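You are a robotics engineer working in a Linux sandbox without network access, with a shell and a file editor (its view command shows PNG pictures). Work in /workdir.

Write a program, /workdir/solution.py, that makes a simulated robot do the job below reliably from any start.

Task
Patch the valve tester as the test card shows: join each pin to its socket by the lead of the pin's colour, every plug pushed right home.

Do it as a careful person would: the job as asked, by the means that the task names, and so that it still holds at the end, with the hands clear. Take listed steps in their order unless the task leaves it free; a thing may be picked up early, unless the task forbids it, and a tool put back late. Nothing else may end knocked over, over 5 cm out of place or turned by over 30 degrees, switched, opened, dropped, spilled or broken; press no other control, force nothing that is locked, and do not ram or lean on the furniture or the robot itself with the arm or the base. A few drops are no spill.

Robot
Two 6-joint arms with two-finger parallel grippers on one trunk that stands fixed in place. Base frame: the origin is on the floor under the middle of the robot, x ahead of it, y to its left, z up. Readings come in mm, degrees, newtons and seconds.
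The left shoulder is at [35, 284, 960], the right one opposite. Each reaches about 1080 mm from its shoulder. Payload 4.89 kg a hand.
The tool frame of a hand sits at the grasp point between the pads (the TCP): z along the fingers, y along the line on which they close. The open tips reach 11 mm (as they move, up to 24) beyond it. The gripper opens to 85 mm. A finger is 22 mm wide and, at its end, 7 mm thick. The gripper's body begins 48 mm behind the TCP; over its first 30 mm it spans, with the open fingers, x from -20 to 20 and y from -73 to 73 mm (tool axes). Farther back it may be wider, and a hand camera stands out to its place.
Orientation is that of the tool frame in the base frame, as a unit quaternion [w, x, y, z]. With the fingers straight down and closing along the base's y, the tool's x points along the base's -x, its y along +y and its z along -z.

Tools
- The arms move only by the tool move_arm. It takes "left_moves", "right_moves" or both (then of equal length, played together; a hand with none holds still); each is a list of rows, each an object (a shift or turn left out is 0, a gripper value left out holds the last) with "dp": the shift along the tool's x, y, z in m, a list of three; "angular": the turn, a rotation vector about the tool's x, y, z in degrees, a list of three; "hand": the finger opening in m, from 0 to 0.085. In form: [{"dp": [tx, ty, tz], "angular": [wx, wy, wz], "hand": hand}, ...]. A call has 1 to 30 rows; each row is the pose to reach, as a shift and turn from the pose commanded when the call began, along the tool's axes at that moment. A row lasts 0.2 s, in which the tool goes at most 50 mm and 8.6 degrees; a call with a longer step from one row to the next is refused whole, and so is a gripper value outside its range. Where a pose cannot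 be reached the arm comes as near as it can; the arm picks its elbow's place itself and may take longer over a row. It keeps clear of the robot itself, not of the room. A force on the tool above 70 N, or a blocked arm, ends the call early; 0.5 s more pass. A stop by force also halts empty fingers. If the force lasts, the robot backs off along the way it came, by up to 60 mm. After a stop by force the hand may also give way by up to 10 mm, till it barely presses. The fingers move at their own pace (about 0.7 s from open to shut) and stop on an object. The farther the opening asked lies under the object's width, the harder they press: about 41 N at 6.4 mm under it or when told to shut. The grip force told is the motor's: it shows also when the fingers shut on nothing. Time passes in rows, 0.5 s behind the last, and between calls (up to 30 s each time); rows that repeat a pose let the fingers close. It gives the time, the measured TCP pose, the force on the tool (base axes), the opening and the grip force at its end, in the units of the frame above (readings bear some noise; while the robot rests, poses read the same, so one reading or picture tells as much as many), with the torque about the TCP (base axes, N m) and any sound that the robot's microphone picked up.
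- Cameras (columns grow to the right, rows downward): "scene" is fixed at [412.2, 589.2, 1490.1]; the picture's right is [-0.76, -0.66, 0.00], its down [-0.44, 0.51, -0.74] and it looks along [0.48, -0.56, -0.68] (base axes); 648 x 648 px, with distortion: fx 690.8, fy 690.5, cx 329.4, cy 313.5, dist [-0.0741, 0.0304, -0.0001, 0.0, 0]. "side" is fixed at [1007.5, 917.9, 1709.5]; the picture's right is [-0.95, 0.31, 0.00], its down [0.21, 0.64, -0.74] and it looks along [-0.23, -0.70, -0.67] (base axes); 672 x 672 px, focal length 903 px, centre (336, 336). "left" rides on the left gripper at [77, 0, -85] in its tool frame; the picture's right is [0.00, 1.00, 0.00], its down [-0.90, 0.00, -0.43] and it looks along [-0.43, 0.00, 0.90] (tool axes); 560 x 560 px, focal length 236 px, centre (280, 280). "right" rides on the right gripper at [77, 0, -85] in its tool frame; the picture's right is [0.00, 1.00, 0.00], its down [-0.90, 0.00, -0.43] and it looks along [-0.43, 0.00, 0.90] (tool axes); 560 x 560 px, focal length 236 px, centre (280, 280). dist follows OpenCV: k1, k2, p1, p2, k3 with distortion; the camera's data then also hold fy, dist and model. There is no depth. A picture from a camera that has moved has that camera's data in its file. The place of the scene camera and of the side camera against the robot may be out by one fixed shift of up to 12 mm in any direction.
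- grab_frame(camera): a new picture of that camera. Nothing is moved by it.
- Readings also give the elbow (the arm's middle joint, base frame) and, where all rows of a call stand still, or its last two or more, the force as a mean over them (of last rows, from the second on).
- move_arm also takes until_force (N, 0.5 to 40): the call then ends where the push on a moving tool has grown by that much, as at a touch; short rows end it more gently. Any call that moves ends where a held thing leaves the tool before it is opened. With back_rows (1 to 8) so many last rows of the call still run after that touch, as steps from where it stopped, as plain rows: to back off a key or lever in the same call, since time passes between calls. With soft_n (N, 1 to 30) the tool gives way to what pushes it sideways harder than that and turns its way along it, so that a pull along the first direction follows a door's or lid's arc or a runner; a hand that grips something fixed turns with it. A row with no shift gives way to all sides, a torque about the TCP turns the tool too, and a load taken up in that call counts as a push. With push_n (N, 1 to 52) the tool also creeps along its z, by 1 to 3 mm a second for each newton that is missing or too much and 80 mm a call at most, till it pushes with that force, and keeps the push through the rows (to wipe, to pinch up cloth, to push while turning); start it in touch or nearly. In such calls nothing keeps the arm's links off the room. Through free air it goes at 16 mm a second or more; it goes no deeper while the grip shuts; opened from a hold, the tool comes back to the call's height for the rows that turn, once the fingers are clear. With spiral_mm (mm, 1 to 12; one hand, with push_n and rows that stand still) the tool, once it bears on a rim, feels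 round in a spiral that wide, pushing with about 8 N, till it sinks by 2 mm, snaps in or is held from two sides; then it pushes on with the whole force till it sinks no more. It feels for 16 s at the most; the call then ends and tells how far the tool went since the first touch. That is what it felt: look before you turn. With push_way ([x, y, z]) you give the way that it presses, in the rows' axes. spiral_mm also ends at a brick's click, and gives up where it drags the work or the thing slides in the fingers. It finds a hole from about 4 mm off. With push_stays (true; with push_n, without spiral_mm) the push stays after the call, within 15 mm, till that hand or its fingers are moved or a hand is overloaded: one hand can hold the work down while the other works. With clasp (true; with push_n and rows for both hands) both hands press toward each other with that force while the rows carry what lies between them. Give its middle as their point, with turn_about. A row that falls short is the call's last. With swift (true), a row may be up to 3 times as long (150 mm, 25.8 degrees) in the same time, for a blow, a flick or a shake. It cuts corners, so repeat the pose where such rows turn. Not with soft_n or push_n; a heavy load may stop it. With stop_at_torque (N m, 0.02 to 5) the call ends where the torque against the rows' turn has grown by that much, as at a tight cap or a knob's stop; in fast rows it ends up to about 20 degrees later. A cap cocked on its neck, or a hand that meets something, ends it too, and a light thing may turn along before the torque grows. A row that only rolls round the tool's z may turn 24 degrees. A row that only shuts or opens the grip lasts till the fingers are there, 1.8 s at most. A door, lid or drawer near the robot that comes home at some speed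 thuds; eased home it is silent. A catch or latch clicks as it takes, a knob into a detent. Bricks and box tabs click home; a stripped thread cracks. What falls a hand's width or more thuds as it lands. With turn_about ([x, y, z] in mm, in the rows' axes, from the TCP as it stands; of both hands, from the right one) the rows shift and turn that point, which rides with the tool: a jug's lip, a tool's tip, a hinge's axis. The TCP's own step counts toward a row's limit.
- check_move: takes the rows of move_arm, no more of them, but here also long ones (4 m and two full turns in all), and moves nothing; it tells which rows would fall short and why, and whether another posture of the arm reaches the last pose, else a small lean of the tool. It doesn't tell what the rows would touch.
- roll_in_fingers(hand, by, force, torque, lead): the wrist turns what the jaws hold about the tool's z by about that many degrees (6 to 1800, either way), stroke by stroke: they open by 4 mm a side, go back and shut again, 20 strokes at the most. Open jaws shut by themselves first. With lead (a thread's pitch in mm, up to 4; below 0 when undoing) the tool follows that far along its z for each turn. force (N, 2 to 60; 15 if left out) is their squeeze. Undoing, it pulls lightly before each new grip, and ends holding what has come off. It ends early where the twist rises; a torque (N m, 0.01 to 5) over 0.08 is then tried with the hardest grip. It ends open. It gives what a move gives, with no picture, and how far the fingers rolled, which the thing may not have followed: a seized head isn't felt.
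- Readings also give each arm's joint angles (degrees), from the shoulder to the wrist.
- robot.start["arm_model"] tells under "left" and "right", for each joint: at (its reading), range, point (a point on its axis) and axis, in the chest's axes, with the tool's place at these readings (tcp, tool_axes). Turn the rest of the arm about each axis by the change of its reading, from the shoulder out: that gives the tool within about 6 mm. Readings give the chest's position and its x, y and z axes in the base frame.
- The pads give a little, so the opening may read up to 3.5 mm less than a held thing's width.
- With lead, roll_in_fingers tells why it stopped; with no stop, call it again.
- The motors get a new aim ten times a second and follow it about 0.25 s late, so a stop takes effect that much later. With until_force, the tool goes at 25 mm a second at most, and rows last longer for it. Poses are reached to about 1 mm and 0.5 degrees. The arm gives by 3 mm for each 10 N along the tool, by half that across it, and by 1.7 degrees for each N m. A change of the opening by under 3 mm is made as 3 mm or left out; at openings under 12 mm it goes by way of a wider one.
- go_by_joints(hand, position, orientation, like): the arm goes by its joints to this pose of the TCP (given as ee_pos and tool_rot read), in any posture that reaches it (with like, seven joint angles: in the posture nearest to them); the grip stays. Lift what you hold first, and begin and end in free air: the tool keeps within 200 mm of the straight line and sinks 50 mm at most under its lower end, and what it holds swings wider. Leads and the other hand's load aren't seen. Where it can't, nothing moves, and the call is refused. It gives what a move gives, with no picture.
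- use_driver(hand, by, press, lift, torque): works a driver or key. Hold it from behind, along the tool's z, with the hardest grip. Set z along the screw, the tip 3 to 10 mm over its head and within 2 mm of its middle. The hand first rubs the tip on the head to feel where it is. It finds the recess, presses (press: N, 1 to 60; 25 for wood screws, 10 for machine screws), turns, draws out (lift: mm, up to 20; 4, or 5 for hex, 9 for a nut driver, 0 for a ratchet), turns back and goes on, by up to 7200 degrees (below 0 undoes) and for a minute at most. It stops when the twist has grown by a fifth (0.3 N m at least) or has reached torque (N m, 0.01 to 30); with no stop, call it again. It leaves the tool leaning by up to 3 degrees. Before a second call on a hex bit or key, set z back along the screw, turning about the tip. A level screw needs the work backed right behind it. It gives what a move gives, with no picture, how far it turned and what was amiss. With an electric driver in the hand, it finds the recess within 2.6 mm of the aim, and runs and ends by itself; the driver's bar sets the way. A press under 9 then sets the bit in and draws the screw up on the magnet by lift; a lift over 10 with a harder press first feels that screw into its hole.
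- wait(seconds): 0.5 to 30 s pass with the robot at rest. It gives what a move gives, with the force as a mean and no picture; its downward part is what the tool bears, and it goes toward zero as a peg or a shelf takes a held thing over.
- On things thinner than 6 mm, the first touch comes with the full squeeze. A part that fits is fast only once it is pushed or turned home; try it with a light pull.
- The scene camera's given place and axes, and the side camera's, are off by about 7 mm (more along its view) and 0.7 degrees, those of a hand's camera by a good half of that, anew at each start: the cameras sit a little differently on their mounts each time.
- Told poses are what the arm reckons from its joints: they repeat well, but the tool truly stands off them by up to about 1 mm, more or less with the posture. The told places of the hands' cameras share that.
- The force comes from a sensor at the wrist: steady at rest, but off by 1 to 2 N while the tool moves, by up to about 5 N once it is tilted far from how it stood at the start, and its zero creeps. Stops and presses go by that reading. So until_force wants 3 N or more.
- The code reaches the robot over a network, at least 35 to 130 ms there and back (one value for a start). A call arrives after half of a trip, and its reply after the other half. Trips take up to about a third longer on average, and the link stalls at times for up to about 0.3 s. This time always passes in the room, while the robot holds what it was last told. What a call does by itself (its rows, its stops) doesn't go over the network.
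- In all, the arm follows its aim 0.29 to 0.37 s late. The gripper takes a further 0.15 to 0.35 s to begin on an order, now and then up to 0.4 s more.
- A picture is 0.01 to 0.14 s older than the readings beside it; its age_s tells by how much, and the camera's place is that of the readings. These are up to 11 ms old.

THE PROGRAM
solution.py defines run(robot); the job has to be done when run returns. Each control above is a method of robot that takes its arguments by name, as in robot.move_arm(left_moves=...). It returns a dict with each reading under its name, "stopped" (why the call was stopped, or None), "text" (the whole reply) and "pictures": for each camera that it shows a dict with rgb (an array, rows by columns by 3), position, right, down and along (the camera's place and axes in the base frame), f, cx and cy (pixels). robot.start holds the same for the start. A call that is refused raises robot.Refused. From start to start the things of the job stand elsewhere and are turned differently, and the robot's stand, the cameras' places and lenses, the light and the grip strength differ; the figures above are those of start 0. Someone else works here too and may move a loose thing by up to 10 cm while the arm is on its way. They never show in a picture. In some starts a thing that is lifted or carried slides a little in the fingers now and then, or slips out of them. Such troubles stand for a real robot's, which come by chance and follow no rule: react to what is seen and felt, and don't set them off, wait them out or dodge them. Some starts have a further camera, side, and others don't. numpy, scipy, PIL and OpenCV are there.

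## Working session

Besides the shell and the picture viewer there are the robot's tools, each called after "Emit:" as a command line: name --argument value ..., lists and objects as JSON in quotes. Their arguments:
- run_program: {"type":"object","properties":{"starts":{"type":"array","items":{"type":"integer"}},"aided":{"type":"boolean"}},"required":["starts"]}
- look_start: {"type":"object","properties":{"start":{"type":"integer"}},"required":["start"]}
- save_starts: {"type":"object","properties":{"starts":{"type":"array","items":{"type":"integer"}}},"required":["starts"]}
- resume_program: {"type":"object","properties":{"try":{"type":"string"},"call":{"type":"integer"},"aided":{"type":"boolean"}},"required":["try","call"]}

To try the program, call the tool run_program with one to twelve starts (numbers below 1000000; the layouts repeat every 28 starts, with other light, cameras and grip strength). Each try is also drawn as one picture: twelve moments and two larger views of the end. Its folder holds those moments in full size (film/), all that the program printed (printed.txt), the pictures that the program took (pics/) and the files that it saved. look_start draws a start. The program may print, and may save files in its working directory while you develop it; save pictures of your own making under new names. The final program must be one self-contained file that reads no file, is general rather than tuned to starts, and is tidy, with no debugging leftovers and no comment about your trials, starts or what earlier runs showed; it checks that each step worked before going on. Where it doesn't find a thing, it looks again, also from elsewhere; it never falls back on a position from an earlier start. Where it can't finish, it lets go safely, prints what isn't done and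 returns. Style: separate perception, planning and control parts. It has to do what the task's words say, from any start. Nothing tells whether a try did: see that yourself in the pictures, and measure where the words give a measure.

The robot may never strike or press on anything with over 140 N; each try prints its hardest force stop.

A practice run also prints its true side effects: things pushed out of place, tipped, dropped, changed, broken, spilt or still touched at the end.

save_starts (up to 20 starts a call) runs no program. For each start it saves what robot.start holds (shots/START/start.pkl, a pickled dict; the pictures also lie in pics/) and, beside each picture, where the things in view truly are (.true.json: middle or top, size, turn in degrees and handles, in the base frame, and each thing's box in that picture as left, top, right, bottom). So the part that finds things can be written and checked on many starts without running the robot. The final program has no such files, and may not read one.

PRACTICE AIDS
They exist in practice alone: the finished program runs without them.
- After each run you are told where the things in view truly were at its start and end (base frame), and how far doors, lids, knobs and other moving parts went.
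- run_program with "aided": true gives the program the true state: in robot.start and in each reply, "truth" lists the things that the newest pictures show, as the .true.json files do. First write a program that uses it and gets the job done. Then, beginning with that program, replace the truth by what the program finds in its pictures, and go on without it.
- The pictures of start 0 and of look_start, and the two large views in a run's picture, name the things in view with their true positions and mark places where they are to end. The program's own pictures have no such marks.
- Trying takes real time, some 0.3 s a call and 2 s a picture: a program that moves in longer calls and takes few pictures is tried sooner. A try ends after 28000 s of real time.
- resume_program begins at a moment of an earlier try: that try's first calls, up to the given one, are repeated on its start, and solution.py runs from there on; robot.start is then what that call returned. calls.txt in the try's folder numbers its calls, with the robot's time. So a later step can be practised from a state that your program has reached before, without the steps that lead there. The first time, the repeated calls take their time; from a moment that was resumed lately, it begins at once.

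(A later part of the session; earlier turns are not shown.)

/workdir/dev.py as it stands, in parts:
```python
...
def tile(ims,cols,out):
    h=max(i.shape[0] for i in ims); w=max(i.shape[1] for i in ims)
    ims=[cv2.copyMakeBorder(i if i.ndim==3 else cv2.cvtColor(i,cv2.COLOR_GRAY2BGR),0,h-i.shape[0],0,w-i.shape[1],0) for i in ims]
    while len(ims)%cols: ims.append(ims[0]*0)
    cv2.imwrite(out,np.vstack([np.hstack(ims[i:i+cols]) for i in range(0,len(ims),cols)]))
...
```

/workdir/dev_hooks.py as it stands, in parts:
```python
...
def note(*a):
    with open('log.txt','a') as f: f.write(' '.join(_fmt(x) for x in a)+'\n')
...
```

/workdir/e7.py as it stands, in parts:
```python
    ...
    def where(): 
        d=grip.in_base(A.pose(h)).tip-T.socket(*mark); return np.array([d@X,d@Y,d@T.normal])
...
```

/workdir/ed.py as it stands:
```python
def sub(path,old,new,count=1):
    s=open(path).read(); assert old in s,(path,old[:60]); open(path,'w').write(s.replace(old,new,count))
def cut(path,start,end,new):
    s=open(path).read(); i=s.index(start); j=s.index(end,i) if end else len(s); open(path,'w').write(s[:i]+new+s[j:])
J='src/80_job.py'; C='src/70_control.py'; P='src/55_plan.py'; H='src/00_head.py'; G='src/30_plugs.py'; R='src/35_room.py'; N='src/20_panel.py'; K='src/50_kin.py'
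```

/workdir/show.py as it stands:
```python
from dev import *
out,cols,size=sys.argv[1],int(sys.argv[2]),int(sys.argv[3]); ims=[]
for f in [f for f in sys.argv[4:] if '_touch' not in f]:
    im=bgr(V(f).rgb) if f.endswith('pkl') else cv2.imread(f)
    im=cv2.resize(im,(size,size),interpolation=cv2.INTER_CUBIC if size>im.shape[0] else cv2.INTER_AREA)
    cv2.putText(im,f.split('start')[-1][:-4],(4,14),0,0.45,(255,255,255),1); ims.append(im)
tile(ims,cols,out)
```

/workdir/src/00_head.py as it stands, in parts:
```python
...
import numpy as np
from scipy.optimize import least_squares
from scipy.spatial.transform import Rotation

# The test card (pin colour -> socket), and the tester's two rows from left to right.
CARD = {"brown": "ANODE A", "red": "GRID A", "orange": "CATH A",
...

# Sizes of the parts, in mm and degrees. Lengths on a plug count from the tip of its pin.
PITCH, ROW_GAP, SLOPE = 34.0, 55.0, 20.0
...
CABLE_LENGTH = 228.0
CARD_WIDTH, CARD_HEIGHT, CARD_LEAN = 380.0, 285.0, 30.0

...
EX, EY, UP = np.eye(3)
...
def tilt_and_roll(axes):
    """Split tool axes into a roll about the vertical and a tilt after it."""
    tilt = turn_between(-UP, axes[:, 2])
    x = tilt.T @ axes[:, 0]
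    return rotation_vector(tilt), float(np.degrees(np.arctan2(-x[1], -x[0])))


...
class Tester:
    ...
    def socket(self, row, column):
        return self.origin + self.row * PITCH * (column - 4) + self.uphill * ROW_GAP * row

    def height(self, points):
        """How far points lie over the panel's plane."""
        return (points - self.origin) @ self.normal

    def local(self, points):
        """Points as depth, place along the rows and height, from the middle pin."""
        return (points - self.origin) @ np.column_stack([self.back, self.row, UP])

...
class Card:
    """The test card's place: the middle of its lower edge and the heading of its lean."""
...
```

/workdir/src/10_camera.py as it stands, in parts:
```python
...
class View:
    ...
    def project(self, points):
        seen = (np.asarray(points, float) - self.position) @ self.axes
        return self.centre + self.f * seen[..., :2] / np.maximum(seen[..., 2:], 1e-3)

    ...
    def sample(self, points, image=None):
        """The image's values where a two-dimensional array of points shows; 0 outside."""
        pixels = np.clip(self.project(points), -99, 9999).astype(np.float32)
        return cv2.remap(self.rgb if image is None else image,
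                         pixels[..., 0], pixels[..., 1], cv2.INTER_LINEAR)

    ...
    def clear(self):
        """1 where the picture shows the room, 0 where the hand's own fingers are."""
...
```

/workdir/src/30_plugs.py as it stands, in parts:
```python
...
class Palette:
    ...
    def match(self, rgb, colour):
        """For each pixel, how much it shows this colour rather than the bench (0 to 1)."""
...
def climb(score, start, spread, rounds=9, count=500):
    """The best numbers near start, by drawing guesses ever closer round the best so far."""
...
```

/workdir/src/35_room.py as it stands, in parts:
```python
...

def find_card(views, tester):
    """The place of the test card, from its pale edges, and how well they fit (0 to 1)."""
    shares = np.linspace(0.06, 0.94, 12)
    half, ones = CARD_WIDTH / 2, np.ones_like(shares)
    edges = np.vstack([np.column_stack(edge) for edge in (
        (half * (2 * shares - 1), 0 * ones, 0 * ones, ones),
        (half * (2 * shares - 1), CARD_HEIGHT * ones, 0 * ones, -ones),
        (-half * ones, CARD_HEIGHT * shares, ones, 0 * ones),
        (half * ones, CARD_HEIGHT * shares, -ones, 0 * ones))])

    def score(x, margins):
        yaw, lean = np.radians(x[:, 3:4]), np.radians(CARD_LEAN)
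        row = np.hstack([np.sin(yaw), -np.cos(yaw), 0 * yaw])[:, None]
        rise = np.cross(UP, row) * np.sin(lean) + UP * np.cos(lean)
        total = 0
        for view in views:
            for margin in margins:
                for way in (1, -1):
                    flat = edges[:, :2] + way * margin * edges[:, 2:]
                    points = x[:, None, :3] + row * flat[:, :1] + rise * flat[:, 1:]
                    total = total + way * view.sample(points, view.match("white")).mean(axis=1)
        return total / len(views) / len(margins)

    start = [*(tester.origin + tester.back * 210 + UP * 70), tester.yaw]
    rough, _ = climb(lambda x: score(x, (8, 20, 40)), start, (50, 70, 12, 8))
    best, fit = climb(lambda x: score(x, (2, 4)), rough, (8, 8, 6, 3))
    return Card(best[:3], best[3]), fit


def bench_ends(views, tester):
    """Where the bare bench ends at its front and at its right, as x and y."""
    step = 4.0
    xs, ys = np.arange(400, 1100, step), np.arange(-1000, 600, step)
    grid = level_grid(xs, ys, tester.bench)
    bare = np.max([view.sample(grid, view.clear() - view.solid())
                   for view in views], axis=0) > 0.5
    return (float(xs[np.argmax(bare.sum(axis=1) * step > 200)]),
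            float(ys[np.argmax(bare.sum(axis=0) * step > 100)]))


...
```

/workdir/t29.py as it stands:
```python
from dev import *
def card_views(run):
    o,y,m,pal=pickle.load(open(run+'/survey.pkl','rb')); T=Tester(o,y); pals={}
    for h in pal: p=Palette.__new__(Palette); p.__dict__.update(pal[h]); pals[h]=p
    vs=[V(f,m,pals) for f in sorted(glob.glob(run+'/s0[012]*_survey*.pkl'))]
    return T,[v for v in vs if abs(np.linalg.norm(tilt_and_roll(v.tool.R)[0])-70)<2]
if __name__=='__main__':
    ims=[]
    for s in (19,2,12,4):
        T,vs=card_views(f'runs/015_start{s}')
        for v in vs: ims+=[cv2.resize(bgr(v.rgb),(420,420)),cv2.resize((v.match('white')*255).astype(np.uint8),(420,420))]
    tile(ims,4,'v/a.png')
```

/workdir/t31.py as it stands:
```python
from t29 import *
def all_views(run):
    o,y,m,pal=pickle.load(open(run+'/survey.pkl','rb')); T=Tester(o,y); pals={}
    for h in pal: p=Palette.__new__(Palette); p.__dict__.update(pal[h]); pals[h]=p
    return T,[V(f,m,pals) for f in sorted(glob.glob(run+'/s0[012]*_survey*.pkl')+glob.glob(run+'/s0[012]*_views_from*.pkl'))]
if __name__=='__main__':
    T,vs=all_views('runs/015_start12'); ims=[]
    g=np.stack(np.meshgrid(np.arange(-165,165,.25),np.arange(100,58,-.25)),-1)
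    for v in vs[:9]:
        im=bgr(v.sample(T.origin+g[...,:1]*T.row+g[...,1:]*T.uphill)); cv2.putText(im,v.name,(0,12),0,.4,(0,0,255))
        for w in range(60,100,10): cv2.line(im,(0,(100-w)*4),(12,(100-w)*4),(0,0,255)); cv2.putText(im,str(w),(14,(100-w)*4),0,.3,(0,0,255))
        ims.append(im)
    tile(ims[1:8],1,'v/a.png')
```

View /workdir/v/a.png

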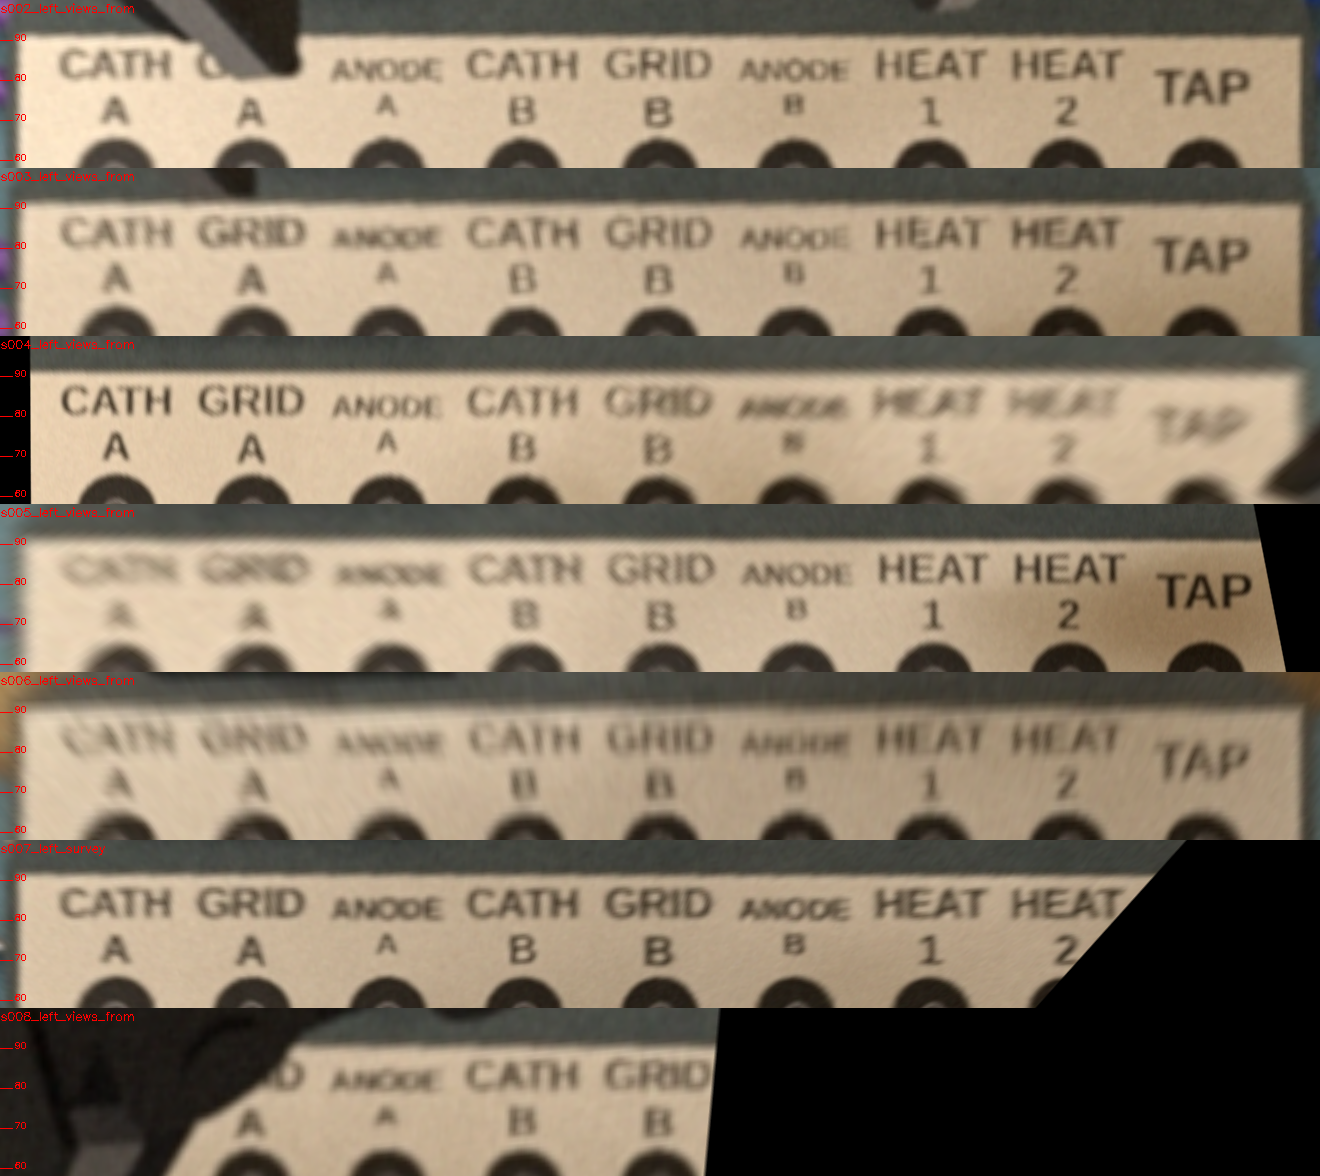

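```bash
cd /workdir && python - <<'E'
from ed import *
cut(H,"# The test card (pin","# Sizes of the parts",'''# The colours of the pins from left to right, and of the card's rows from the top.
PIN_ROW = ["brown", "red", "orange", "yellow", "green", "blue", "purple", "grey", "white"]

''')
sub(H,"CARD_WIDTH, CARD_HEIGHT, CARD_LEAN = 380.0, 285.0, 30.0","CARD_WIDTH, CARD_HEIGHT, CARD_LEAN, CARD_STAND = 420.0, 300.0, 30.0, 102.0\nCARD_ROWS = 246.0 - 27.8 * np.arange(9)\nCARD_BAR, CARD_TEXT, LABEL_TEXT = (-113.0, -13.0), (77.0, 202.0), (11.5, 34.5)")
sub(H,"from scipy.optimize import least_squares","from scipy.optimize import least_squares, linear_sum_assignment")
cut(R,"def find_card(","def bench_ends(",'''def card_points(places, flat):
    """For each place (x, y, z, yaw) of the card, where the points (across, up) on it lie."""
    yaw, lean = np.radians(places[:, 3:]), np.radians(CARD_LEAN)
    row = np.hstack([np.sin(yaw), -np.cos(yaw), 0 * yaw])[:, None]
    rise = np.cross(UP, row) * np.sin(lean) + UP * np.cos(lean)
    return places[:, None, :3] + row * flat[:, :1] + rise * flat[:, 1:]


def find_card(views, tester):
    """The place of the test card, from its colour bars and its edges, and how well the bars fit."""
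    shares, half, ones = np.linspace(0.06, 0.94, 12), CARD_WIDTH / 2, np.ones(12)
    along_bar = np.concatenate([np.linspace(CARD_BAR[0] + 4, CARD_BAR[1] - 4, 8),
                                np.add(CARD_BAR, (-5, 5))])
    bar_weights = np.array([1 / 8] * 8 + [-1 / 4] * 2)
    edges = np.vstack([np.column_stack(edge) for edge in (
        (half * (2 * shares - 1), 0 * ones, 0 * ones, ones),
        (half * (2 * shares - 1), CARD_HEIGHT * ones, 0 * ones, -ones),
        (-half * ones, CARD_HEIGHT * shares, ones, 0 * ones),
        (half * ones, CARD_HEIGHT * shares, -ones, 0 * ones))])

    def by_bars(places):
        return np.mean([view.sample(card_points(places, np.column_stack(
            [along_bar, np.full(10, CARD_ROWS[PIN_ROW.index(colour)] + off)])), view.match(colour))
            for view in views for colour in ("red", "green", "blue", "purple")
            for off in (-5, 5)], axis=0) @ bar_weights

    def by_edges(places):
        def blueness(view, margin):
            return np.log(view.sample(card_points(places, edges[:, :2] + margin * edges[:, 2:]))[..., 2] + 10)

        return np.mean([np.clip(blueness(view, margin) - blueness(view, -margin), -0.5, 0.5)
                        for view in views for margin in (1.5, 3, 6)], axis=(0, 2))

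    x, y = tester.origin[:2]
    places = np.array(list(product(np.arange(x + 150, x + 400, 5), np.arange(y - 250, y + 250, 8),
                                   [tester.bench + CARD_STAND], range(-24, 25, 8))))
    best = places[by_bars(places).argmax()]
    for spread in ((6, 6, 3, 4), (2, 2, 1.5, 1)):
        best, _ = climb(lambda places: by_bars(places) + by_edges(places), best, spread, 6, 300)
    return Card(best[:3], best[3]), float(by_bars(best[None])[0])


def inked(views, corner, right, up, width, height):
    """The print on a flat field (0 to 1), from the view that shows all of it best; None if none does."""
    x, y = np.meshgrid(np.linspace(0, width, 140), np.linspace(height, 0, int(140 * height / width)))
    grid = corner + x[..., None] * right + y[..., None] * up
    views = [view for view in views if view.sample(grid, view.clear()).min() > 0.99]
    if not views:
        return None
    view = max(views, key=lambda view: cv2.contourArea(
        view.project(grid[[0, 0, -1, -1], [0, -1, -1, 0]]).astype(np.float32)))
    grey = view.sample(grid).mean(axis=2)
    ink = 1 - grey / (cv2.blur(cv2.dilate(grey, np.ones((25, 25))), (25, 25)) + 1)
    ink -= np.percentile(ink, 30)
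    return np.clip(ink / np.percentile(ink, 98), 0, 1)


def trimmed(ink):
    rows, columns = np.nonzero(ink > 0.45)
    return ink[rows.min():rows.max() + 1, columns.min():columns.max() + 1] if len(rows) else ink


def parted(ink):
    """A print cut in two at the widest blank between its rows of pixels, or whole if there is none."""
    ink = trimmed(ink)
    filled = np.flatnonzero(ink.max(axis=1) > 0.45)
    blanks = np.diff(filled)
    if not np.any(blanks > 1):
        return [ink]
    cut = filled[blanks.argmax()] + 1
    return [trimmed(ink[:cut]), trimmed(ink[cut:])]


def likeness(line, label):
    """How much a line of the card reads like a socket's label, which has a line for each word."""
    words = parted(label)
    read = [part.T for part in parted(line.T)] if len(words) == 2 else [trimmed(line)]

    def alike(a, b):
        size = (int(20 * a.shape[1] / a.shape[0]) + 1, 20)
        a_sized, b_sized = (cv2.GaussianBlur(cv2.resize(word, size), (0, 0), 1.0) for word in (a, b))
        stretch = np.log(a.shape[1] * b.shape[0] / (a.shape[0] * b.shape[1]))
        return np.nan_to_num(np.corrcoef(a_sized.ravel(), b_sized.ravel())[0, 1]) - 0.3 * abs(stretch)

    return np.mean([alike(a, b) for a, b in zip(read, words)]) if len(read) == len(words) else 0.0


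def read_card(views, card, tester):
    """The column of each colour's socket, by the card's words and the panel's labels.

    None unless each line and its label are plainly each other's best match.
    """
    lines = [inked(views, card.origin + card.row * CARD_TEXT[0] + card.rise * (height - 13),
                   card.row, card.rise, CARD_TEXT[1] - CARD_TEXT[0], 26) for height in CARD_ROWS]
    labels = [inked(views, tester.socket(1, column) - tester.row * PITCH / 2 + tester.uphill * LABEL_TEXT[0],
                    tester.row, tester.uphill, PITCH, LABEL_TEXT[1] - LABEL_TEXT[0]) for column in range(9)]
    if any(ink is None for ink in lines + labels):
        return None
    table = np.array([[likeness(line, label) for label in labels] for line in lines])
    rows, columns = linear_sum_assignment(-table)
    fits = table[rows, columns]
    table[rows, columns] = -1
    lead = fits - np.maximum(table.max(axis=1), table.max(axis=0)[columns])
    note("read", columns, fits * 100, lead * 100)
    return dict(zip(PIN_ROW, columns.tolist())) if fits.min() > 0.4 and lead.min() > 0.04 else None


''')
E
cat > t32.py <<'E'
from t31 import *
import dev
dev.note=lambda *a: print('    ',*a)
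for run in sys.argv[1:]:
    T,vs=all_views(run); cv=[v for v in vs if abs(np.linalg.norm(tilt_and_roll(v.tool.R)[0])-70)<2]
    t=time.time(); card,fit=find_card(cv,T)
    print(run[5:],card.origin,round(np.degrees(np.arctan2(card.back[1],card.back[0])),1),'fit %.2f'%fit,'rel',T.local(card.origin),'%.1fs'%(time.time()-t))
    r=read_card(vs,card,T); print('    ',r and list(r.values())==[2,1,0,6,7,5,4,3,8])
E
python t32.py runs/015_start* runs/013_start{10,25,2,4}
```

```text
015_start11 [1049.8  -94.5  842. ] 2.2 fit 0.96 rel [243.5  34.9  59.5] 1.0s
     read [2 1 0 6 7 5 4 3 8] [88.2 90.3 93.9 91.9 94.1 78.8 89.3 94.7 96.4] [43.6 26.5 30.1 28.9 31.1 40.2 31.7 37.  89.4]
     True
015_start12 [1059.5    9.7  841.7] -2.0 fit 0.90 rel [220.1 -52.2  59.5] 0.9s
     read [2 1 0 6 7 5 4 3 8] [81.6 91.9 93.5 89.8 90.1 73.7 84.3 86.9 97.4] [29.  31.1 32.7 29.4 29.7 21.1 31.2 33.8 89.5]
     True
015_start19 [1051.9 -114.2  842.2] -2.8 fit 0.95 rel [227.3  19.7  59.3] 0.9s
     read [2 1 0 6 7 5 4 3 8] [84.3 95.2 94.5 90.7 94.1 76.8 89.8 90.1 94.7] [39.8 33.5 32.8 30.7 34.1 36.7 31.1 31.4 83.6]
     True
015_start2 [1046.2 -105.9  842. ] -0.2 fit 0.91 rel [248.5  14.3  59.4] 0.9s
     read [2 1 0 6 7 5 4 3 8] [88.6 92.2 95.3 86.  86.2 68.5 87.8 94.4 96.3] [39.9 30.2 33.4 25.5 25.7 19.9 29.2 35.9 86.2]
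     True
015_start4 [1004.9    9.1  842.5] 0.4 fit 0.94 rel [199.9 -24.8  59.9] 0.9s
     read [2 1 0 6 7 5 4 3 8] [88.8 94.9 97.1 89.7 96.2 68.2 80.4 88.5 97.6] [37.5 31.4 33.6 26.5 33.1 16.9 24.3 32.4 87.9]
     True
015_start5 [1012.  -124.7  841.7] -1.2 fit 0.90 rel [234.2 -61.7  58.7] 0.9s
     read [2 1 0 6 7 3 4 5 8] [-63.5  89.   91.1  40.7  87.1  36.2  33.6 -48.9  90.7] [-109.6   31.    33.1  -11.3   35.     2.8   -0.4  -87.7   72.4]
     None
015_start6 [1001.3  -23.9  842. ] -2.1 fit 0.92 rel [210.4 -47.3  59.9] 0.9s
     read [2 1 0 6 7 5 4 3 8] [74.6 94.  97.2 93.4 93.9 72.7 88.2 87.1 93.2] [20.4 29.2 32.4 37.1 37.7 18.5 29.2 28.  82. ]
     True
015_start8 [ 980.8 -180.2  841.4] -7.6 fit 0.94 rel [233.6  78.   59. ] 0.9s
     None
013_start10 [ 978.8 -241.8  842.2] 6.4 fit 0.94 rel [218.4  59.7  59.4] 0.9s
     read [2 1 0 6 7 5 4 3 8] [92.3 91.1 90.7 85.3 94.9 80.9 86.7 92.2 97.3] [47.4 32.8 32.3 28.2 37.7 39.7 29.3 34.8 89.8]
     True
013_start25 [1051.7   49.7  841.4] 1.7 fit 0.93 rel [227.  -70.   59.7] 0.9s
     read [2 1 0 6 7 5 4 3 8] [78.6 95.5 95.8 94.2 97.1 81.5 84.1 84.5 96.8] [28.1 32.7 33.  31.6 34.5 31.  28.4 28.8 88.6]
     True
013_start2 [1045.9 -106.   842.8] -0.2 fit 0.91 rel [248.2  14.1  59.6] 0.9s
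     read [2 1 0 6 7 5 4 3 8] [ 89.8  95.4  95.   47.6  91.3 -25.2  89.9  94.5  92.6] [ 44.8  33.5  33.  -13.9  29.8 -65.3  28.5  33.1  82.2]
     None
013_start4 [1004.4    8.4  842.8] 0.6 fit 0.94 rel [199.4 -24.2  60. ] 0.9s
     read [2 1 0 6 7 5 4 3 8] [77.8 94.3 96.7 88.9 93.1 60.6 75.2 86.  97.6] [24.9 35.  37.5 27.9 32.   7.7 16.2 27.  87.8]
     True
```

```bash
cd /workdir && python - <<'E'
from ed import *
cut(R,"def parted(","def likeness(",'''def parted(ink, low, high):
    """A print cut in two at its blankest row of pixels between these shares of its height."""
    ink = trimmed(ink)
    filling = cv2.GaussianBlur(ink.mean(axis=1), (1, 0), 0, sigmaY=1.5).ravel()
    first = int(low * len(ink))
    cut = first + filling[first:int(high * len(ink)) + 1].argmin()
    return [trimmed(ink[:cut]), trimmed(ink[cut:])] if filling[cut] < 0.4 * filling.mean() else [ink]


''')
sub(R,'''    words = parted(label)
    read = [part.T for part in parted(line.T)] if len(words) == 2 else [trimmed(line)]
''','''    words = parted(label, 0.35, 0.65)
    read = [part.T for part in parted(line.T, 0.7, 0.9)] if len(words) == 2 else [trimmed(line)]
''')
E
python t32.py runs/015_start* runs/013_start{10,25,2,4,5,6,19} | grep -v rel | cut -c1-150
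```

```text
     read [2 1 0 6 7 5 4 3 8] [88.2 90.3 93.9 91.9 94.1 78.8 89.3 94.7 96.4] [43.6 26.5 30.1 28.9 31.1 40.2 31.7 37.  96.4]
     True
     read [2 1 0 6 7 5 4 3 8] [81.6 91.9 93.5 89.8 90.1 73.7 84.3 86.9 97.4] [29.  31.1 32.7 29.4 29.7 21.1 31.2 33.8 97.4]
     True
     read [2 1 0 6 7 5 4 3 8] [84.3 95.2 94.5 90.7 94.1 76.8 89.8 90.1 94.7] [39.8 33.5 32.8 30.7 34.1 36.7 31.1 31.4 94.7]
     True
     read [2 1 0 6 7 5 4 3 8] [88.6 92.2 95.3 86.  86.2 68.5 87.8 94.4 96.3] [39.9 30.2 33.4 25.5 25.7 19.9 29.2 35.9 96.3]
     True
     read [2 1 0 6 7 5 4 3 8] [88.8 94.9 97.1 89.7 96.2 68.2 80.4 88.5 97.6] [37.5 31.4 33.6 26.5 33.1 16.9 24.3 32.4 97.6]
     True
     read [2 1 0 6 7 3 4 5 8] [29.8 89.  91.1 40.7 87.1 36.2 33.6 40.3 90.7] [-16.2  31.   33.1 -11.3  35.    2.8  -6.1   0.7  90.7]
     None
     read [2 1 0 6 7 5 4 3 8] [74.6 94.  97.2 93.4 93.9 72.7 88.2 87.1 93.2] [20.4 29.2 32.4 37.1 37.7 18.5 29.2 28.  93.2]
     True
     None
     read [2 1 0 6 7 5 4 3 8] [92.3 91.1 90.7 85.3 94.9 80.9 86.7 92.2 97.3] [47.4 32.8 32.3 28.2 37.7 39.7 29.3 34.8 97.3]
     True
     read [2 1 0 6 7 5 4 3 8] [78.6 95.5 95.8 94.2 97.1 81.5 84.1 84.5 96.8] [28.1 32.7 33.  31.6 34.5 31.  28.4 28.8 96.8]
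     True
     read [2 1 0 6 7 5 4 3 8] [89.8 95.4 95.  47.6 91.3 31.8 89.9 94.5 92.6] [ 44.8  33.5  33.  -13.9  29.8  -8.3  28.5  33.1  92.6]
     None
     read [2 1 0 6 7 5 4 3 8] [77.8 94.3 96.7 88.9 93.1 60.6 75.2 86.  97.6] [24.9 35.  37.5 27.9 32.   7.7 16.2 27.  97.6]
     True
     read [2 1 0 6 7 4 3 5 8] [39.6 93.1 91.9 45.7 87.  37.4 39.7 37.1 86.9] [-7.1 32.2 31.  -3.9 37.4 -5.5 -4.9 -8.4 86.9]
     None
     read [2 1 0 6 7 5 4 3 8] [30.  93.5 96.6 60.3 90.4 43.6 47.2 45.4 85.6] [-13.5  33.4  36.5   0.5  30.6  13.5   3.9  11.8  85.6]
     None
     read [2 1 0 6 7 5 4 3 8] [83.  93.9 59.4 92.2 96.5 78.  87.4 90.4 95.3] [38.  31.2 -3.3 30.9 35.1 33.4 28.7 31.7 95.3]
     None
```

```bash
cd /workdir && cat > t33.py <<'E'
from t31 import *
ims=[]
for run in sys.argv[1:]:
    T,vs=all_views(run); cv=[v for v in vs if abs(np.linalg.norm(tilt_and_roll(v.tool.R)[0])-70)<2]
    card,fit=find_card(cv,T); views=vs; tester=T
    lines = [inked(views, card.origin + card.row * CARD_TEXT[0] + card.rise * (height - 13), card.row, card.rise, CARD_TEXT[1] - CARD_TEXT[0], 26) for height in CARD_ROWS]
    labels = [inked(views, tester.socket(1, column) - tester.row * PITCH / 2 + tester.uphill * LABEL_TEXT[0], tester.row, tester.uphill, PITCH, LABEL_TEXT[1] - LABEL_TEXT[0]) for column in range(9)]
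    f=lambda l,h:np.hstack([cv2.copyMakeBorder((255*(x if x is not None else np.zeros((h,140)))).astype(np.uint8),1,1,1,1,0,value=128) for x in l])
    ims.append(np.vstack([f(lines,29),f(labels,94)]))
tile(ims,1,'v/a.png')
E
python t33.py runs/015_start5 runs/013_start{2,6,19}
```

```text
(no output)
```

View /workdir/v/a.png

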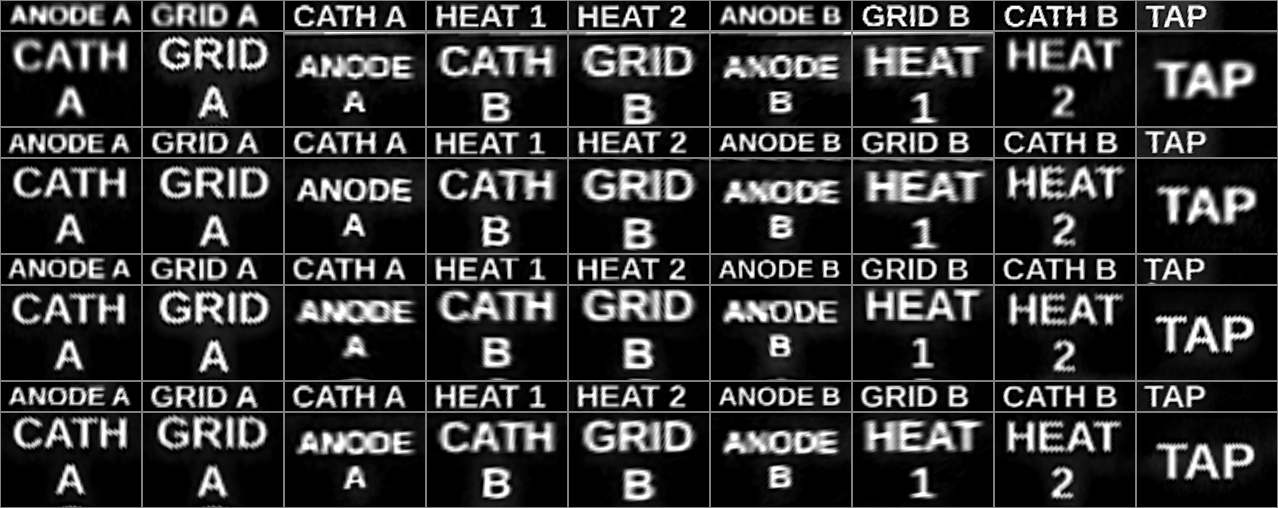

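```bash
cd /workdir && python - <<'E'
from ed import *
sub(R,'''    ink -= np.percentile(ink, 30)
    return np.clip(ink / np.percentile(ink, 98), 0, 1)
''','''    ink -= np.percentile(ink, 30)
    ink = np.clip(ink / np.percentile(ink, 98), 0, 1)
    blots = cv2.connectedComponents((ink > 0.45).astype(np.uint8))[1]
    return np.where(np.isin(blots, blots[[0, -1]]) & (blots > 0), 0.2, ink).astype(np.float32)
''')
sub(R,"def read_card(views, card, tester):","def read_card(card_views, card, panel_views, tester):")
sub(R,'''    lines = [inked(views, card.origin + card.row * CARD_TEXT[0] + card.rise * (height - 13),
                   card.row, card.rise, CARD_TEXT[1] - CARD_TEXT[0], 26) for height in CARD_ROWS]
    labels = [inked(views, tester.socket(1, column) - tester.row * PITCH / 2 + tester.uphill * LABEL_TEXT[0],
                    tester.row, tester.uphill, PITCH, LABEL_TEXT[1] - LABEL_TEXT[0]) for column in range(9)]
''','''    lines = [inked(card_views, card.origin + card.row * CARD_TEXT[0] + card.rise * (height - 15),
                   card.row, card.rise, np.ptp(CARD_TEXT), 30) for height in CARD_ROWS]
    corner = tester.uphill * LABEL_TEXT[0] - tester.row * PITCH / 2
    labels = [inked(panel_views, tester.socket(1, column) + corner, tester.row, tester.uphill,
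                    PITCH, np.ptp(LABEL_TEXT)) for column in range(9)]
''')
sub(H,"(11.5, 34.5)","(11.0, 35.0)")
sub('t32.py',"read_card(vs,card,T)","read_card(cv,card,[v for v in vs if v not in cv],T)")
E
python t32.py runs/015_start* runs/013_start* | grep -v rel | cut -c1-150
```

```text
     read [2 1 0 6 7 5 4 3 8] [92.4 90.7 93.9 93.9 94.2 79.3 69.8 89.8 96.6] [46.2 28.2 31.4 32.8 33.2 33.9 20.5 40.4 96.6]
     True
     read [2 1 0 6 7 5 4 3 8] [55.1 93.7 95.1 90.  90.7 60.3 85.1 81.3 95.1] [ 2.6 31.3 32.7 30.2 31.   7.8 30.8 27.1 95.1]
     None
     read [2 1 0 6 7 5 4 3 8] [90.8 95.2 94.7 95.9 95.5 70.  83.4 87.7 94.6] [39.6 33.5 33.  35.2 34.7 18.8 30.3 34.6 94.6]
     True
     read [2 1 0 6 7 5 4 3 8] [86.3 91.5 95.1 91.1 88.8 71.1 85.4 88.  93.1] [38.5 29.5 33.2 31.9 29.5 25.9 30.4 33.1 93.1]
     True
     read [2 1 0 6 7 5 4 3 8] [84.9 94.8 97.1 92.9 95.6 72.3 76.5 79.3 97.5] [36.9 31.3 32.8 27.8 30.6 34.  27.1 14.9 97.5]
     True
     read [2 1 0 6 7 5 4 3 8] [81.7 88.6 91.3 84.7 86.7 16.1 72.2 73.4 90.7] [ 26.8  31.2  33.9  32.6  34.6 -38.8  32.1  24.3  90.7]
     None
     read [2 1 0 6 7 5 4 3 8] [93.  94.2 97.2 91.8 94.  80.3 88.2 86.1 93.4] [46.9 29.4 32.4 35.3 37.6 34.9 32.  29.9 93.4]
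     True
     None
     read [2 1 0 6 7 5 4 3 8] [89.9 91.  90.5 95.9 95.7 73.4 84.2 81.8 94. ] [42.5 32.5 32.1 36.8 36.6 26.1 33.  30.5 94. ]
     True
     read [2 1 0 6 7 5 4 3 8] [86.6 93.9 95.5 94.5 96.4 75.7 84.4 84.5 95.3] [38.5 33.7 35.3 31.1 33.  27.6 28.7 28.8 95.3]
     True
     read [2 1 0 6 7 5 4 3 8] [92.5 95.3 95.  92.3 91.8 66.  87.5 91.3 92.9] [34.4 33.4 33.1 29.6 29.1  7.9 26.7 30.4 92.9]
     True
     read [2 1 0 6 7 5 4 3 8] [94.9 95.3 95.  95.1 88.6 71.7 78.  88.3 97.3] [42.8 36.5 36.2 39.  32.4 19.6 19.3 29.7 97.3]
     True
     read [2 1 0 6 7 5 4 3 8] [83.5 94.2 96.8 92.8 91.7 60.8 87.2 83.3 96.5] [23.9 35.  37.6 31.9 30.8  1.3 34.9 31.  96.5]
     None
     read [2 1 0 6 7 5 4 3 8] [82.4 93.4 92.1 80.5 87.8 48.8 69.5 73.6 91.4] [ 22.1  32.4  31.1  29.5  36.9 -11.5  28.5  22.8  91.4]
     None
     read [2 1 0 6 7 5 4 3 8] [92.2 93.6 97.1 93.7 90.6 77.1 84.2 86.3 95.7] [34.7 33.7 37.2 34.  30.9 19.6 26.2 28.3 95.7]
     True
     read [2 1 0 6 7 5 4 3 8] [89.5 93.3 93.1 94.1 95.2 74.9 89.5 88.8 97.3] [39.6 30.6 30.4 37.6 38.6 25.  30.9 30.2 97.3]
     True
```

```bash
cd /workdir && python - <<'E'
from ed import *
cut(R,"def likeness(","def read_card(",'''def normalised(word):
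    """A word's print, centred and scaled by its spread."""
    moments = cv2.moments(np.pad(np.maximum(word - 0.2, 0), 9) + 1e-6)
    middle = np.array([moments["m10"], moments["m01"]]) / moments["m00"]
    spread = np.sqrt(np.array([moments["mu20"], moments["mu02"]]) / moments["m00"])
    x, y = (np.linspace(-2, 2, 48) * size + centre for size, centre in zip(spread, middle))
    blurred = cv2.GaussianBlur(np.pad(word, 9), (0, 0), 0.22 * spread[1])
    return cv2.remap(blurred, *np.float32(np.meshgrid(x, y)), cv2.INTER_LINEAR).ravel()


def likeness(line, label):
    """How much a line of the card reads like a socket's label, which has a line for each word."""
    words = parted(label, 0.35, 0.65)
    read = [part.T for part in parted(line.T, 0.7, 0.9)] if len(words) == 2 else [trimmed(line)]
    if len(read) != len(words):
        return 0.0
    return np.mean([np.corrcoef(normalised(a), normalised(b))[0, 1] for a, b in zip(read, words)])


''')
sub(R,'''    rows, columns = np.nonzero(ink > 0.45)
    return ink[rows.min():rows.max() + 1, columns.min():columns.max() + 1] if len(rows) else ink''','''    """A print without the blank round it."""
    rows, columns = np.nonzero(ink > 0.45 * ink.max() - 1e-6)
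    return ink[max(rows.min() - 2, 0):rows.max() + 3, max(columns.min() - 2, 0):columns.max() + 3]''')
E
python t32.py runs/015_start* runs/013_start* | grep -v rel | cut -c1-150
```

```text
     read [2 1 0 6 7 5 4 3 8] [95.3 96.7 95.4 84.6 98.  80.7 93.9 95.8 99.1] [19.4 19.4 20.6  2.5 15.9  4.9 16.6 21.  62.1]
     None
     read [2 1 0 6 7 5 4 3 8] [73.3 95.9 94.8 93.4 94.2 89.7 92.1 94.2 98.6] [-0.3 21.6 19.9 14.7 15.4 16.1 17.7 19.2 63.1]
     None
     read [2 1 0 6 7 5 4 3 8] [84.8 97.8 97.2 97.4 94.4 89.  96.2 96.9 97.4] [14.2 23.2 21.6 16.6 13.6 21.  21.7 21.2 59.6]
     True
     read [2 1 0 6 7 5 4 3 8] [96.  97.4 96.4 92.1 96.8 92.2 91.8 95.8 96.1] [21.8 23.1 20.9 13.7 18.4 18.  17.5 20.3 56.4]
     True
     read [2 1 0 6 7 5 4 3 8] [82.  96.8 97.8 96.4 95.1 84.  95.5 94.3 94.6] [ 9.5 22.6 14.1 17.1 15.7 13.1 19.7 10.7 57.2]
     True
     read [2 1 0 6 7 5 4 3 8] [91.2 80.7 94.  95.1 93.1 61.7 92.4 70.3 96.5] [18.7  8.  21.5 13.6 11.6 -9.3 19.7 -2.4 57. ]
     None
     read [2 1 0 6 7 5 4 3 8] [85.2 91.9 97.1 91.1 88.6 92.  91.2 92.3 99.2] [ 9.8 17.2 22.4 23.6 21.1 16.7 22.7 17.5 63.2]
     True
     None
     read [2 1 0 6 7 5 4 3 8] [79.6 94.2 94.9 96.1 97.  83.5 93.8 88.6 95.4] [ 7.3 15.7 19.7 15.3 16.3 11.3 15.2 14.6 58.9]
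     True
     read [2 1 0 6 7 5 4 3 8] [86.3 92.  95.8 97.1 93.9 87.6 96.2 94.  98.9] [14.  18.4 22.9 16.8 13.6 16.9 22.6 21.2 61.6]
     True
     read [2 1 0 6 7 5 4 3 8] [96.5 94.1 97.2 91.  98.  85.2 92.2 93.3 96.3] [23.6 18.7 21.9 10.8 17.9 12.2 17.  18.1 58.3]
     True
     read [2 1 0 6 7 5 4 3 8] [89.1 93.9 94.1 92.5 71.5 91.4 89.1 96.2 98.1] [13.9 18.6 19.2 19.5 -1.5 16.2 13.8 21.3 59.2]
     None
     read [2 1 0 6 7 5 4 3 8] [80.4 95.9 98.2 92.6 72.4 79.4 91.8 92.3 96.4] [ 2.8 21.6 23.7 16.4 -3.8  1.8 17.4 17.9 58.9]
     None
     read [2 1 0 6 7 5 4 3 8] [86.1 97.8 87.6 89.6 94.4 72.6 73.9 78.9 96.8] [ 3.9 20.8 10.5 11.2 16.1 -9.6  0.4  6.5 56.5]
     None
     read [2 1 0 6 7 5 4 3 8] [85.6 95.1 97.1 82.7 93.3 90.3 91.3 82.3 99.2] [ 9.7 17.  23.3  2.1 12.7 14.4 13.3  9.3 65.1]
     None
     read [2 1 0 6 7 5 4 3 8] [91.  84.  96.7 96.4 90.6 73.1 95.5 94.7 98.4] [19.  11.5 21.5 17.5 11.7  5.3 23.  19.5 61.4]
     True
```

```bash
cd /workdir && cat > t33.py <<'E'
from t31 import *
ims=[]
for run in sys.argv[1:]:
    T,vs=all_views(run); cv=[v for v in vs if abs(np.linalg.norm(tilt_and_roll(v.tool.R)[0])-70)<2]
    card,fit=find_card(cv,T); tester=T
    lines = [inked(cv, card.origin + card.row * CARD_TEXT[0] + card.rise * (height - 15), card.row, card.rise, CARD_TEXT[1] - CARD_TEXT[0], 30) for height in CARD_ROWS]
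    labels = [inked([v for v in vs if v not in cv], tester.socket(1, column) - tester.row * PITCH / 2 + tester.uphill * LABEL_TEXT[0], tester.row, tester.uphill, PITCH, LABEL_TEXT[1] - LABEL_TEXT[0]) for column in range(9)]
    def cell(ws,h):
        c=np.full((h,170),90,np.uint8); x=0
        for w in ws: w=w[:h,:170-x]; c[:w.shape[0],x:x+w.shape[1]]=w*255; x+=w.shape[1]+3
        return c
    ims.append(np.vstack([np.hstack([cell([p.T for p in parted(l.T,.7,.9)],40) for l in lines]),np.hstack([cell(parted(labels[k],.35,.65),60) for k in (2,1,0,6,7,5,4,3,8)])]))
tile(ims,1,'v/a.png')
E
python t33.py runs/015_start{5,11,12} runs/013_start{25,4,5}
```

```text
(no output)
```

View /workdir/v/a.png

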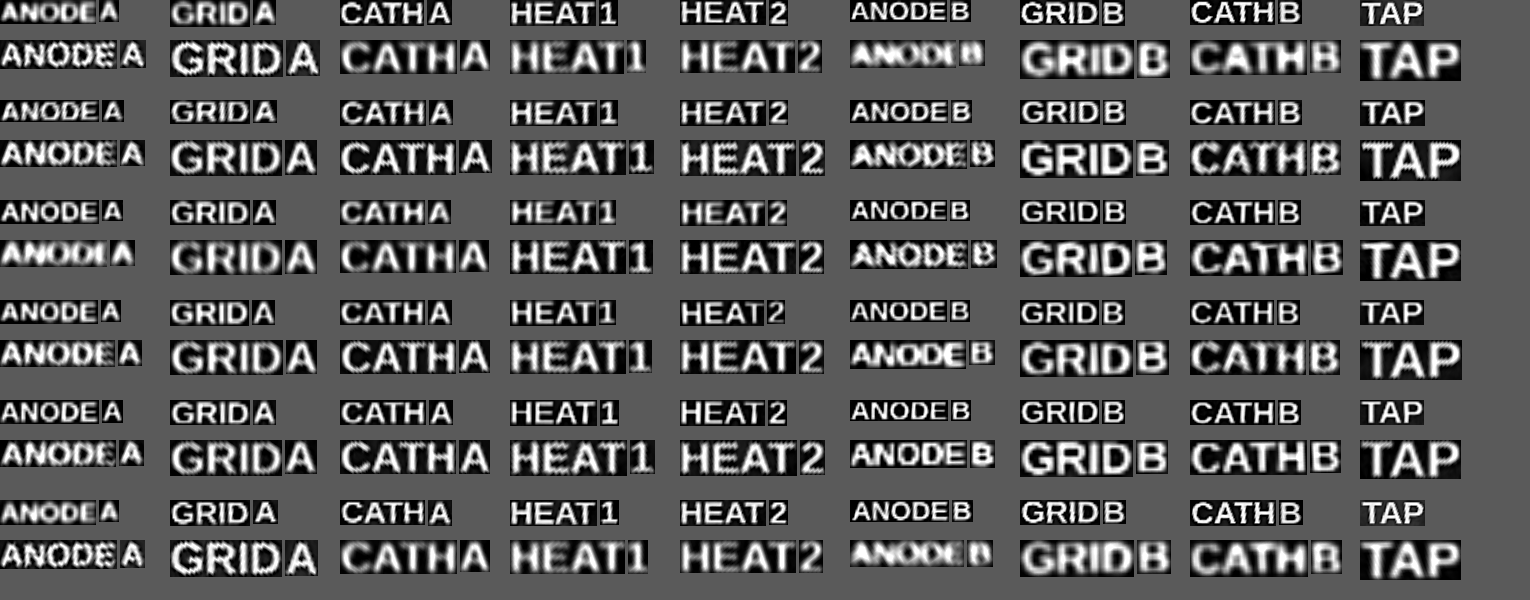

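```bash
cd /workdir && python - <<'E'
from ed import *
cut(R,"def normalised(","def likeness(",'''def word_likeness(a, b):
    """How alike two printed words are (up to 1), whatever their size."""
    width = 20 * a.shape[1] / a.shape[0]
    field = np.pad(cv2.resize(a, (int(width) + 1, 20)), ((5, 5), (12, 12)))
    sizes = product(np.rint(width + np.linspace(-1, 1, 7) * (2 + width / 16)).clip(2), (18, 20, 22))
    field, *trials = (cv2.GaussianBlur(word, (0, 0), 1.2) for word in
                      [field] + [np.pad(cv2.resize(b, (int(x), y)), 1) for x, y in sizes])
    return max(cv2.matchTemplate(field, trial, cv2.TM_CCOEFF_NORMED).max() for trial in trials
               if trial.shape[1] <= field.shape[1])


''')
sub(R,'''    if len(read) != len(words):
        return 0.0
    return np.mean([np.corrcoef(normalised(a), normalised(b))[0, 1] for a, b in zip(read, words)])
''','''    return np.mean([word_likeness(*pair) for pair in zip(read, words)]) if len(read) == len(words) else 0.0
''')
cut(R,"    rows, columns = linear_sum_assignment(-table)","def bench_ends",'''    columns = linear_sum_assignment(-table)[1]
    fits = np.diag(table[:, columns])
    swap_losses = fits + fits[:, None] - table[:, columns] - table[:, columns].T + np.eye(9)
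    note("read", columns, fits * 100, swap_losses.min(axis=0) * 100)
    return dict(zip(PIN_ROW, columns.tolist())) if fits.min() > 0.65 and swap_losses.min() > 0.08 else None


''')
sub(R,"None unless each line and its label are plainly each other's best match.","None unless all lines fit their labels, and plainly better than with any two swapped.")
E
python t32.py runs/015_start* runs/013_start* | grep -v rel | cut -c1-150
```

```text
     read [2 1 0 6 7 5 4 3 8] [97.  97.9 96.8 97.1 97.2 94.9 95.  96.2 97.9] [ 19.4  26.2  27.1  24.7  24.7  19.4  26.2  27.1 100. ]
     True
     read [2 1 0 6 7 5 4 3 8] [92.8 96.7 96.6 95.7 97.2 94.2 95.2 95.2 96.4] [ 19.6  25.6  25.9  23.6  23.6  19.6  25.6  25.9 100. ]
     True
     read [2 1 0 6 7 5 4 3 8] [97.2 96.9 98.3 98.2 97.9 95.7 96.5 95.8 97.3] [ 25.5  28.2  27.9  28.7  28.7  25.5  28.2  27.9 100. ]
     True
     read [2 1 0 6 7 5 4 3 8] [97.6 98.4 97.5 96.4 97.5 93.9 95.9 97.  96.3] [ 19.7  34.3  28.8  26.2  26.2  19.7  34.3  28.8 100. ]
     True
     read [2 1 0 6 7 5 4 3 8] [96.8 95.9 97.2 98.  97.4 92.4 96.  96.1 98.3] [ 25.7  27.2  21.5  24.9  24.9  25.7  27.2  21.5 100. ]
     True
     read [2 1 0 6 7 5 4 3 8] [94.4 94.7 96.1 95.  93.6 87.7 93.6 90.4 96.3] [  7.7  23.7  21.6  25.4  25.4   7.7  23.7  21.6 100. ]
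     None
     read [2 1 0 6 7 5 4 3 8] [98.  97.7 97.3 97.6 95.6 94.5 95.8 96.2 98.3] [ 23.   30.   29.7  31.5  31.5  23.   30.   29.7 100. ]
     True
     None
     read [2 1 0 6 7 5 4 3 8] [95.7 95.8 96.1 97.  97.  93.6 95.2 94.1 98.8] [ 22.   22.3  27.5  26.1  26.1  22.   22.3  27.5 100. ]
     True
     read [2 1 0 6 7 5 4 3 8] [97.1 96.7 97.9 97.6 98.1 94.8 96.7 96.  97.6] [ 22.7  28.7  27.7  25.2  25.2  22.7  28.7  27.7 100. ]
     True
     read [2 1 0 6 7 5 4 3 8] [96.9 98.  98.3 96.6 97.5 95.7 96.3 97.4 97.4] [ 20.6  30.7  28.9  26.4  26.4  20.6  30.7  28.9 100. ]
     True
     read [2 1 0 6 7 5 4 3 8] [97.5 97.3 98.3 98.  96.3 93.9 93.6 95.9 96.4] [ 20.6  28.   30.2  30.7  30.7  20.6  28.   30.2 100. ]
     True
     read [2 1 0 6 7 5 4 3 8] [95.6 96.4 98.4 97.3 95.7 93.1 95.3 94.6 96.4] [ 18.8  26.9  33.   27.2  27.2  18.8  26.9  33.  100. ]
     True
     read [2 1 0 6 7 5 4 3 8] [95.6 98.1 95.6 93.8 94.4 88.5 90.1 92.5 96. ] [  7.6  21.5  19.9  28.9  28.9   7.6  21.5  19.9 100. ]
     None
     read [2 1 0 6 7 5 4 3 8] [96.6 97.6 97.7 97.4 96.6 94.1 94.1 95.4 97.5] [ 19.4  24.5  27.1  29.8  29.8  19.4  24.5  27.1 100. ]
     True
     read [2 1 0 6 7 5 4 3 8] [97.2 96.  98.  97.  97.2 94.  94.8 95.3 96.3] [ 19.2  27.3  26.   28.   28.   19.2  27.3  26.  100. ]
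     True
```

```bash
cd /workdir && sed -i 's/swap_losses.min() > 0.08/swap_losses.min() > 0.05/' src/35_room.py && awk '/===== grey/,0' runs/015_start12/log.txt | sed -e 's/real=[0-9]* //; s/: the force on the tool changed.*//' | cut -c1-200 | sed -n '1,32p'; ls runs/015_start12/*grey* | head -12 | xargs -n1 basename | tr '\n' ' '; python show.py v/a.png 4 420 $(ls runs/015_start12/*grey* | head -8)
```

```text
===== grey
pick grey Plug(mid [ 778.3 -250.7  745.7] ax [0.01 1.   0.  ]) [[20.  -0.1  0. ], -90.43] 0.00
   [313] rest t=671.0 n=12  L [ 539.7  369.7 1019.6] e=0.6/0.4 F=[-1.3  0.9  0.1] o=23.5  
   [314] aim_at_plug t=674.7 n=15  R [ 777.9 -254.3  825.7] e=0.7/0.2 F=[-0.1  0.  -1. ] o=26.1  
   [315] snap s082_right_aim_at_plug_grey
pick grey Plug(mid [ 778.4 -251.7  745.7] ax [ 0.01  1.   -0.  ]) [[20.  -0.1 -0. ], -90.33] 0.01
   [316] lower t=676.9 n=3  R [ 779.1 -256.6  783. ] e=1.5/0.2 F=[-0.1  0.8 -0.3] o=26.1  
   [317] settle t=677.8 n=1  R [ 778.  -254.5  781.6] e=1.3/0.4 F=[ 0.3  0.7 -0.7] o=26.1  
   [318] settle t=678.7 n=1  R [ 778.7 -255.5  782.9] e=0.7/0.2 F=[ 0.1  0.5 -1.6] o=26.1  
   [319] lower t=680.8 n=7 {'until_force': 4} R [ 778.5 -255.4  766.1] e=0.2/0.2 F=[ 0.1 -0.3 -1.1] o=26.1  
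   [320] pick_up t=682.1 n=1  R [ 778.5 -255.5  766.3] e=0.2/0.1 F=[ 0.6  0.2 -0.5] o=11.6  
grip right Plug(mid [-3.4  0.  20.6] ax [ 0.94 -0.    0.34])
   [321] leave t=683.8 n=2 {'until_force': 14.0} R [ 778.3 -255.6  790.7] e=0.6/0.2 F=[ 0.2  0.6 -1.7] o=11.6  
   [322] leave t=685.9 n=2 {'until_force': 14.0} R [ 778.3 -255.4  826.4] e=0.2/0.2 F=[ 0.   0.4 -1.5] o=11.6  
   [323] present t=696.5 n=10 {'until_force': 7.0} R [ 777.7 -257.1 1072.5] e=1.8/0.5 F=[-0.3  0.6 -2.3] o=11.6  
   [324] present t=702.8 n=25  R [ 624.9  -12.9 1038. ] e=1.4/0.4 F=[ 0.   0.3 -0.9] o=11.6  
   [325] present t=708.3 n=24  R [ 833.1  222.7 1043.1] e=1.0/0.5 F=[ 0.1  0.9 -1.3] o=11.6  
   [326] watch_hanging t=710.6 n=8  L [730.  289.5 938.8] e=0.8/0.2 F=[-3.2  0.8  1.6] o=45.5  
   [328] snap s083_left_watch_hanging_grey
   [329] watch_hanging t=718.0 n=10  L [749.2 348.2 938.7] e=0.8/0.1 F=[-2.2  0.6  2.8] o=45.5  
   [330] snap s084_left_watch_hanging_grey
hanging Plug(mid [817.4 304.5 836.4] ax [-0.01 -0.07 -1.  ]) 0.43 expected [795.7 301.7 832.3] held Plug(mid [ 841.1  234.7 1028. ] ax [ 0.47 -0.69 -0.55])
   [331] watch_hanging t=721.2 n=7  L [730.1 313.7 938.1] e=0.6/0.5 F=[-3.2  0.7  2.5] o=45.5  
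   [333] snap s085_left_watch_hanging_grey
   [334] watch_hanging t=728.5 n=10  L [767.  362.3 939. ] e=0.8/0.5 F=[-0.9  0.1  2.9] o=45.5  
   [335] snap s086_left_watch_hanging_grey
hanging Plug(mid [817.9 305.5 837.2] ax [-0.01 -0.07 -1.  ]) 0.45 expected [795.7 301.7 832.3] held Plug(mid [ 841.1  234.7 1028. ] ax [ 0.47 -0.69 -0.55])
SETBACK grey no plug hangs from the hand
   [336] snap s087_left_patch_grey
   [337] snap s088_right_patch_grey
   [338] snap s089_scene_patch_grey.jpg
   truth []
s082_right_aim_at_plug_grey.pkl s083_left_watch_hanging_grey.pkl s084_left_watch_hanging_grey.pkl s085_left_watch_hanging_grey.pkl s086_left_watch_hanging_grey.pkl s087_left_patch_grey.pkl s088_right_patch_grey.pkl s089_scene_patch_grey.jpg s090_left_watch_hanging_grey.pkl s091_left_watch_hanging_grey.pkl s092_left_watch_hanging_grey.pkl s093_left_watch_hanging_grey.pkl 
```

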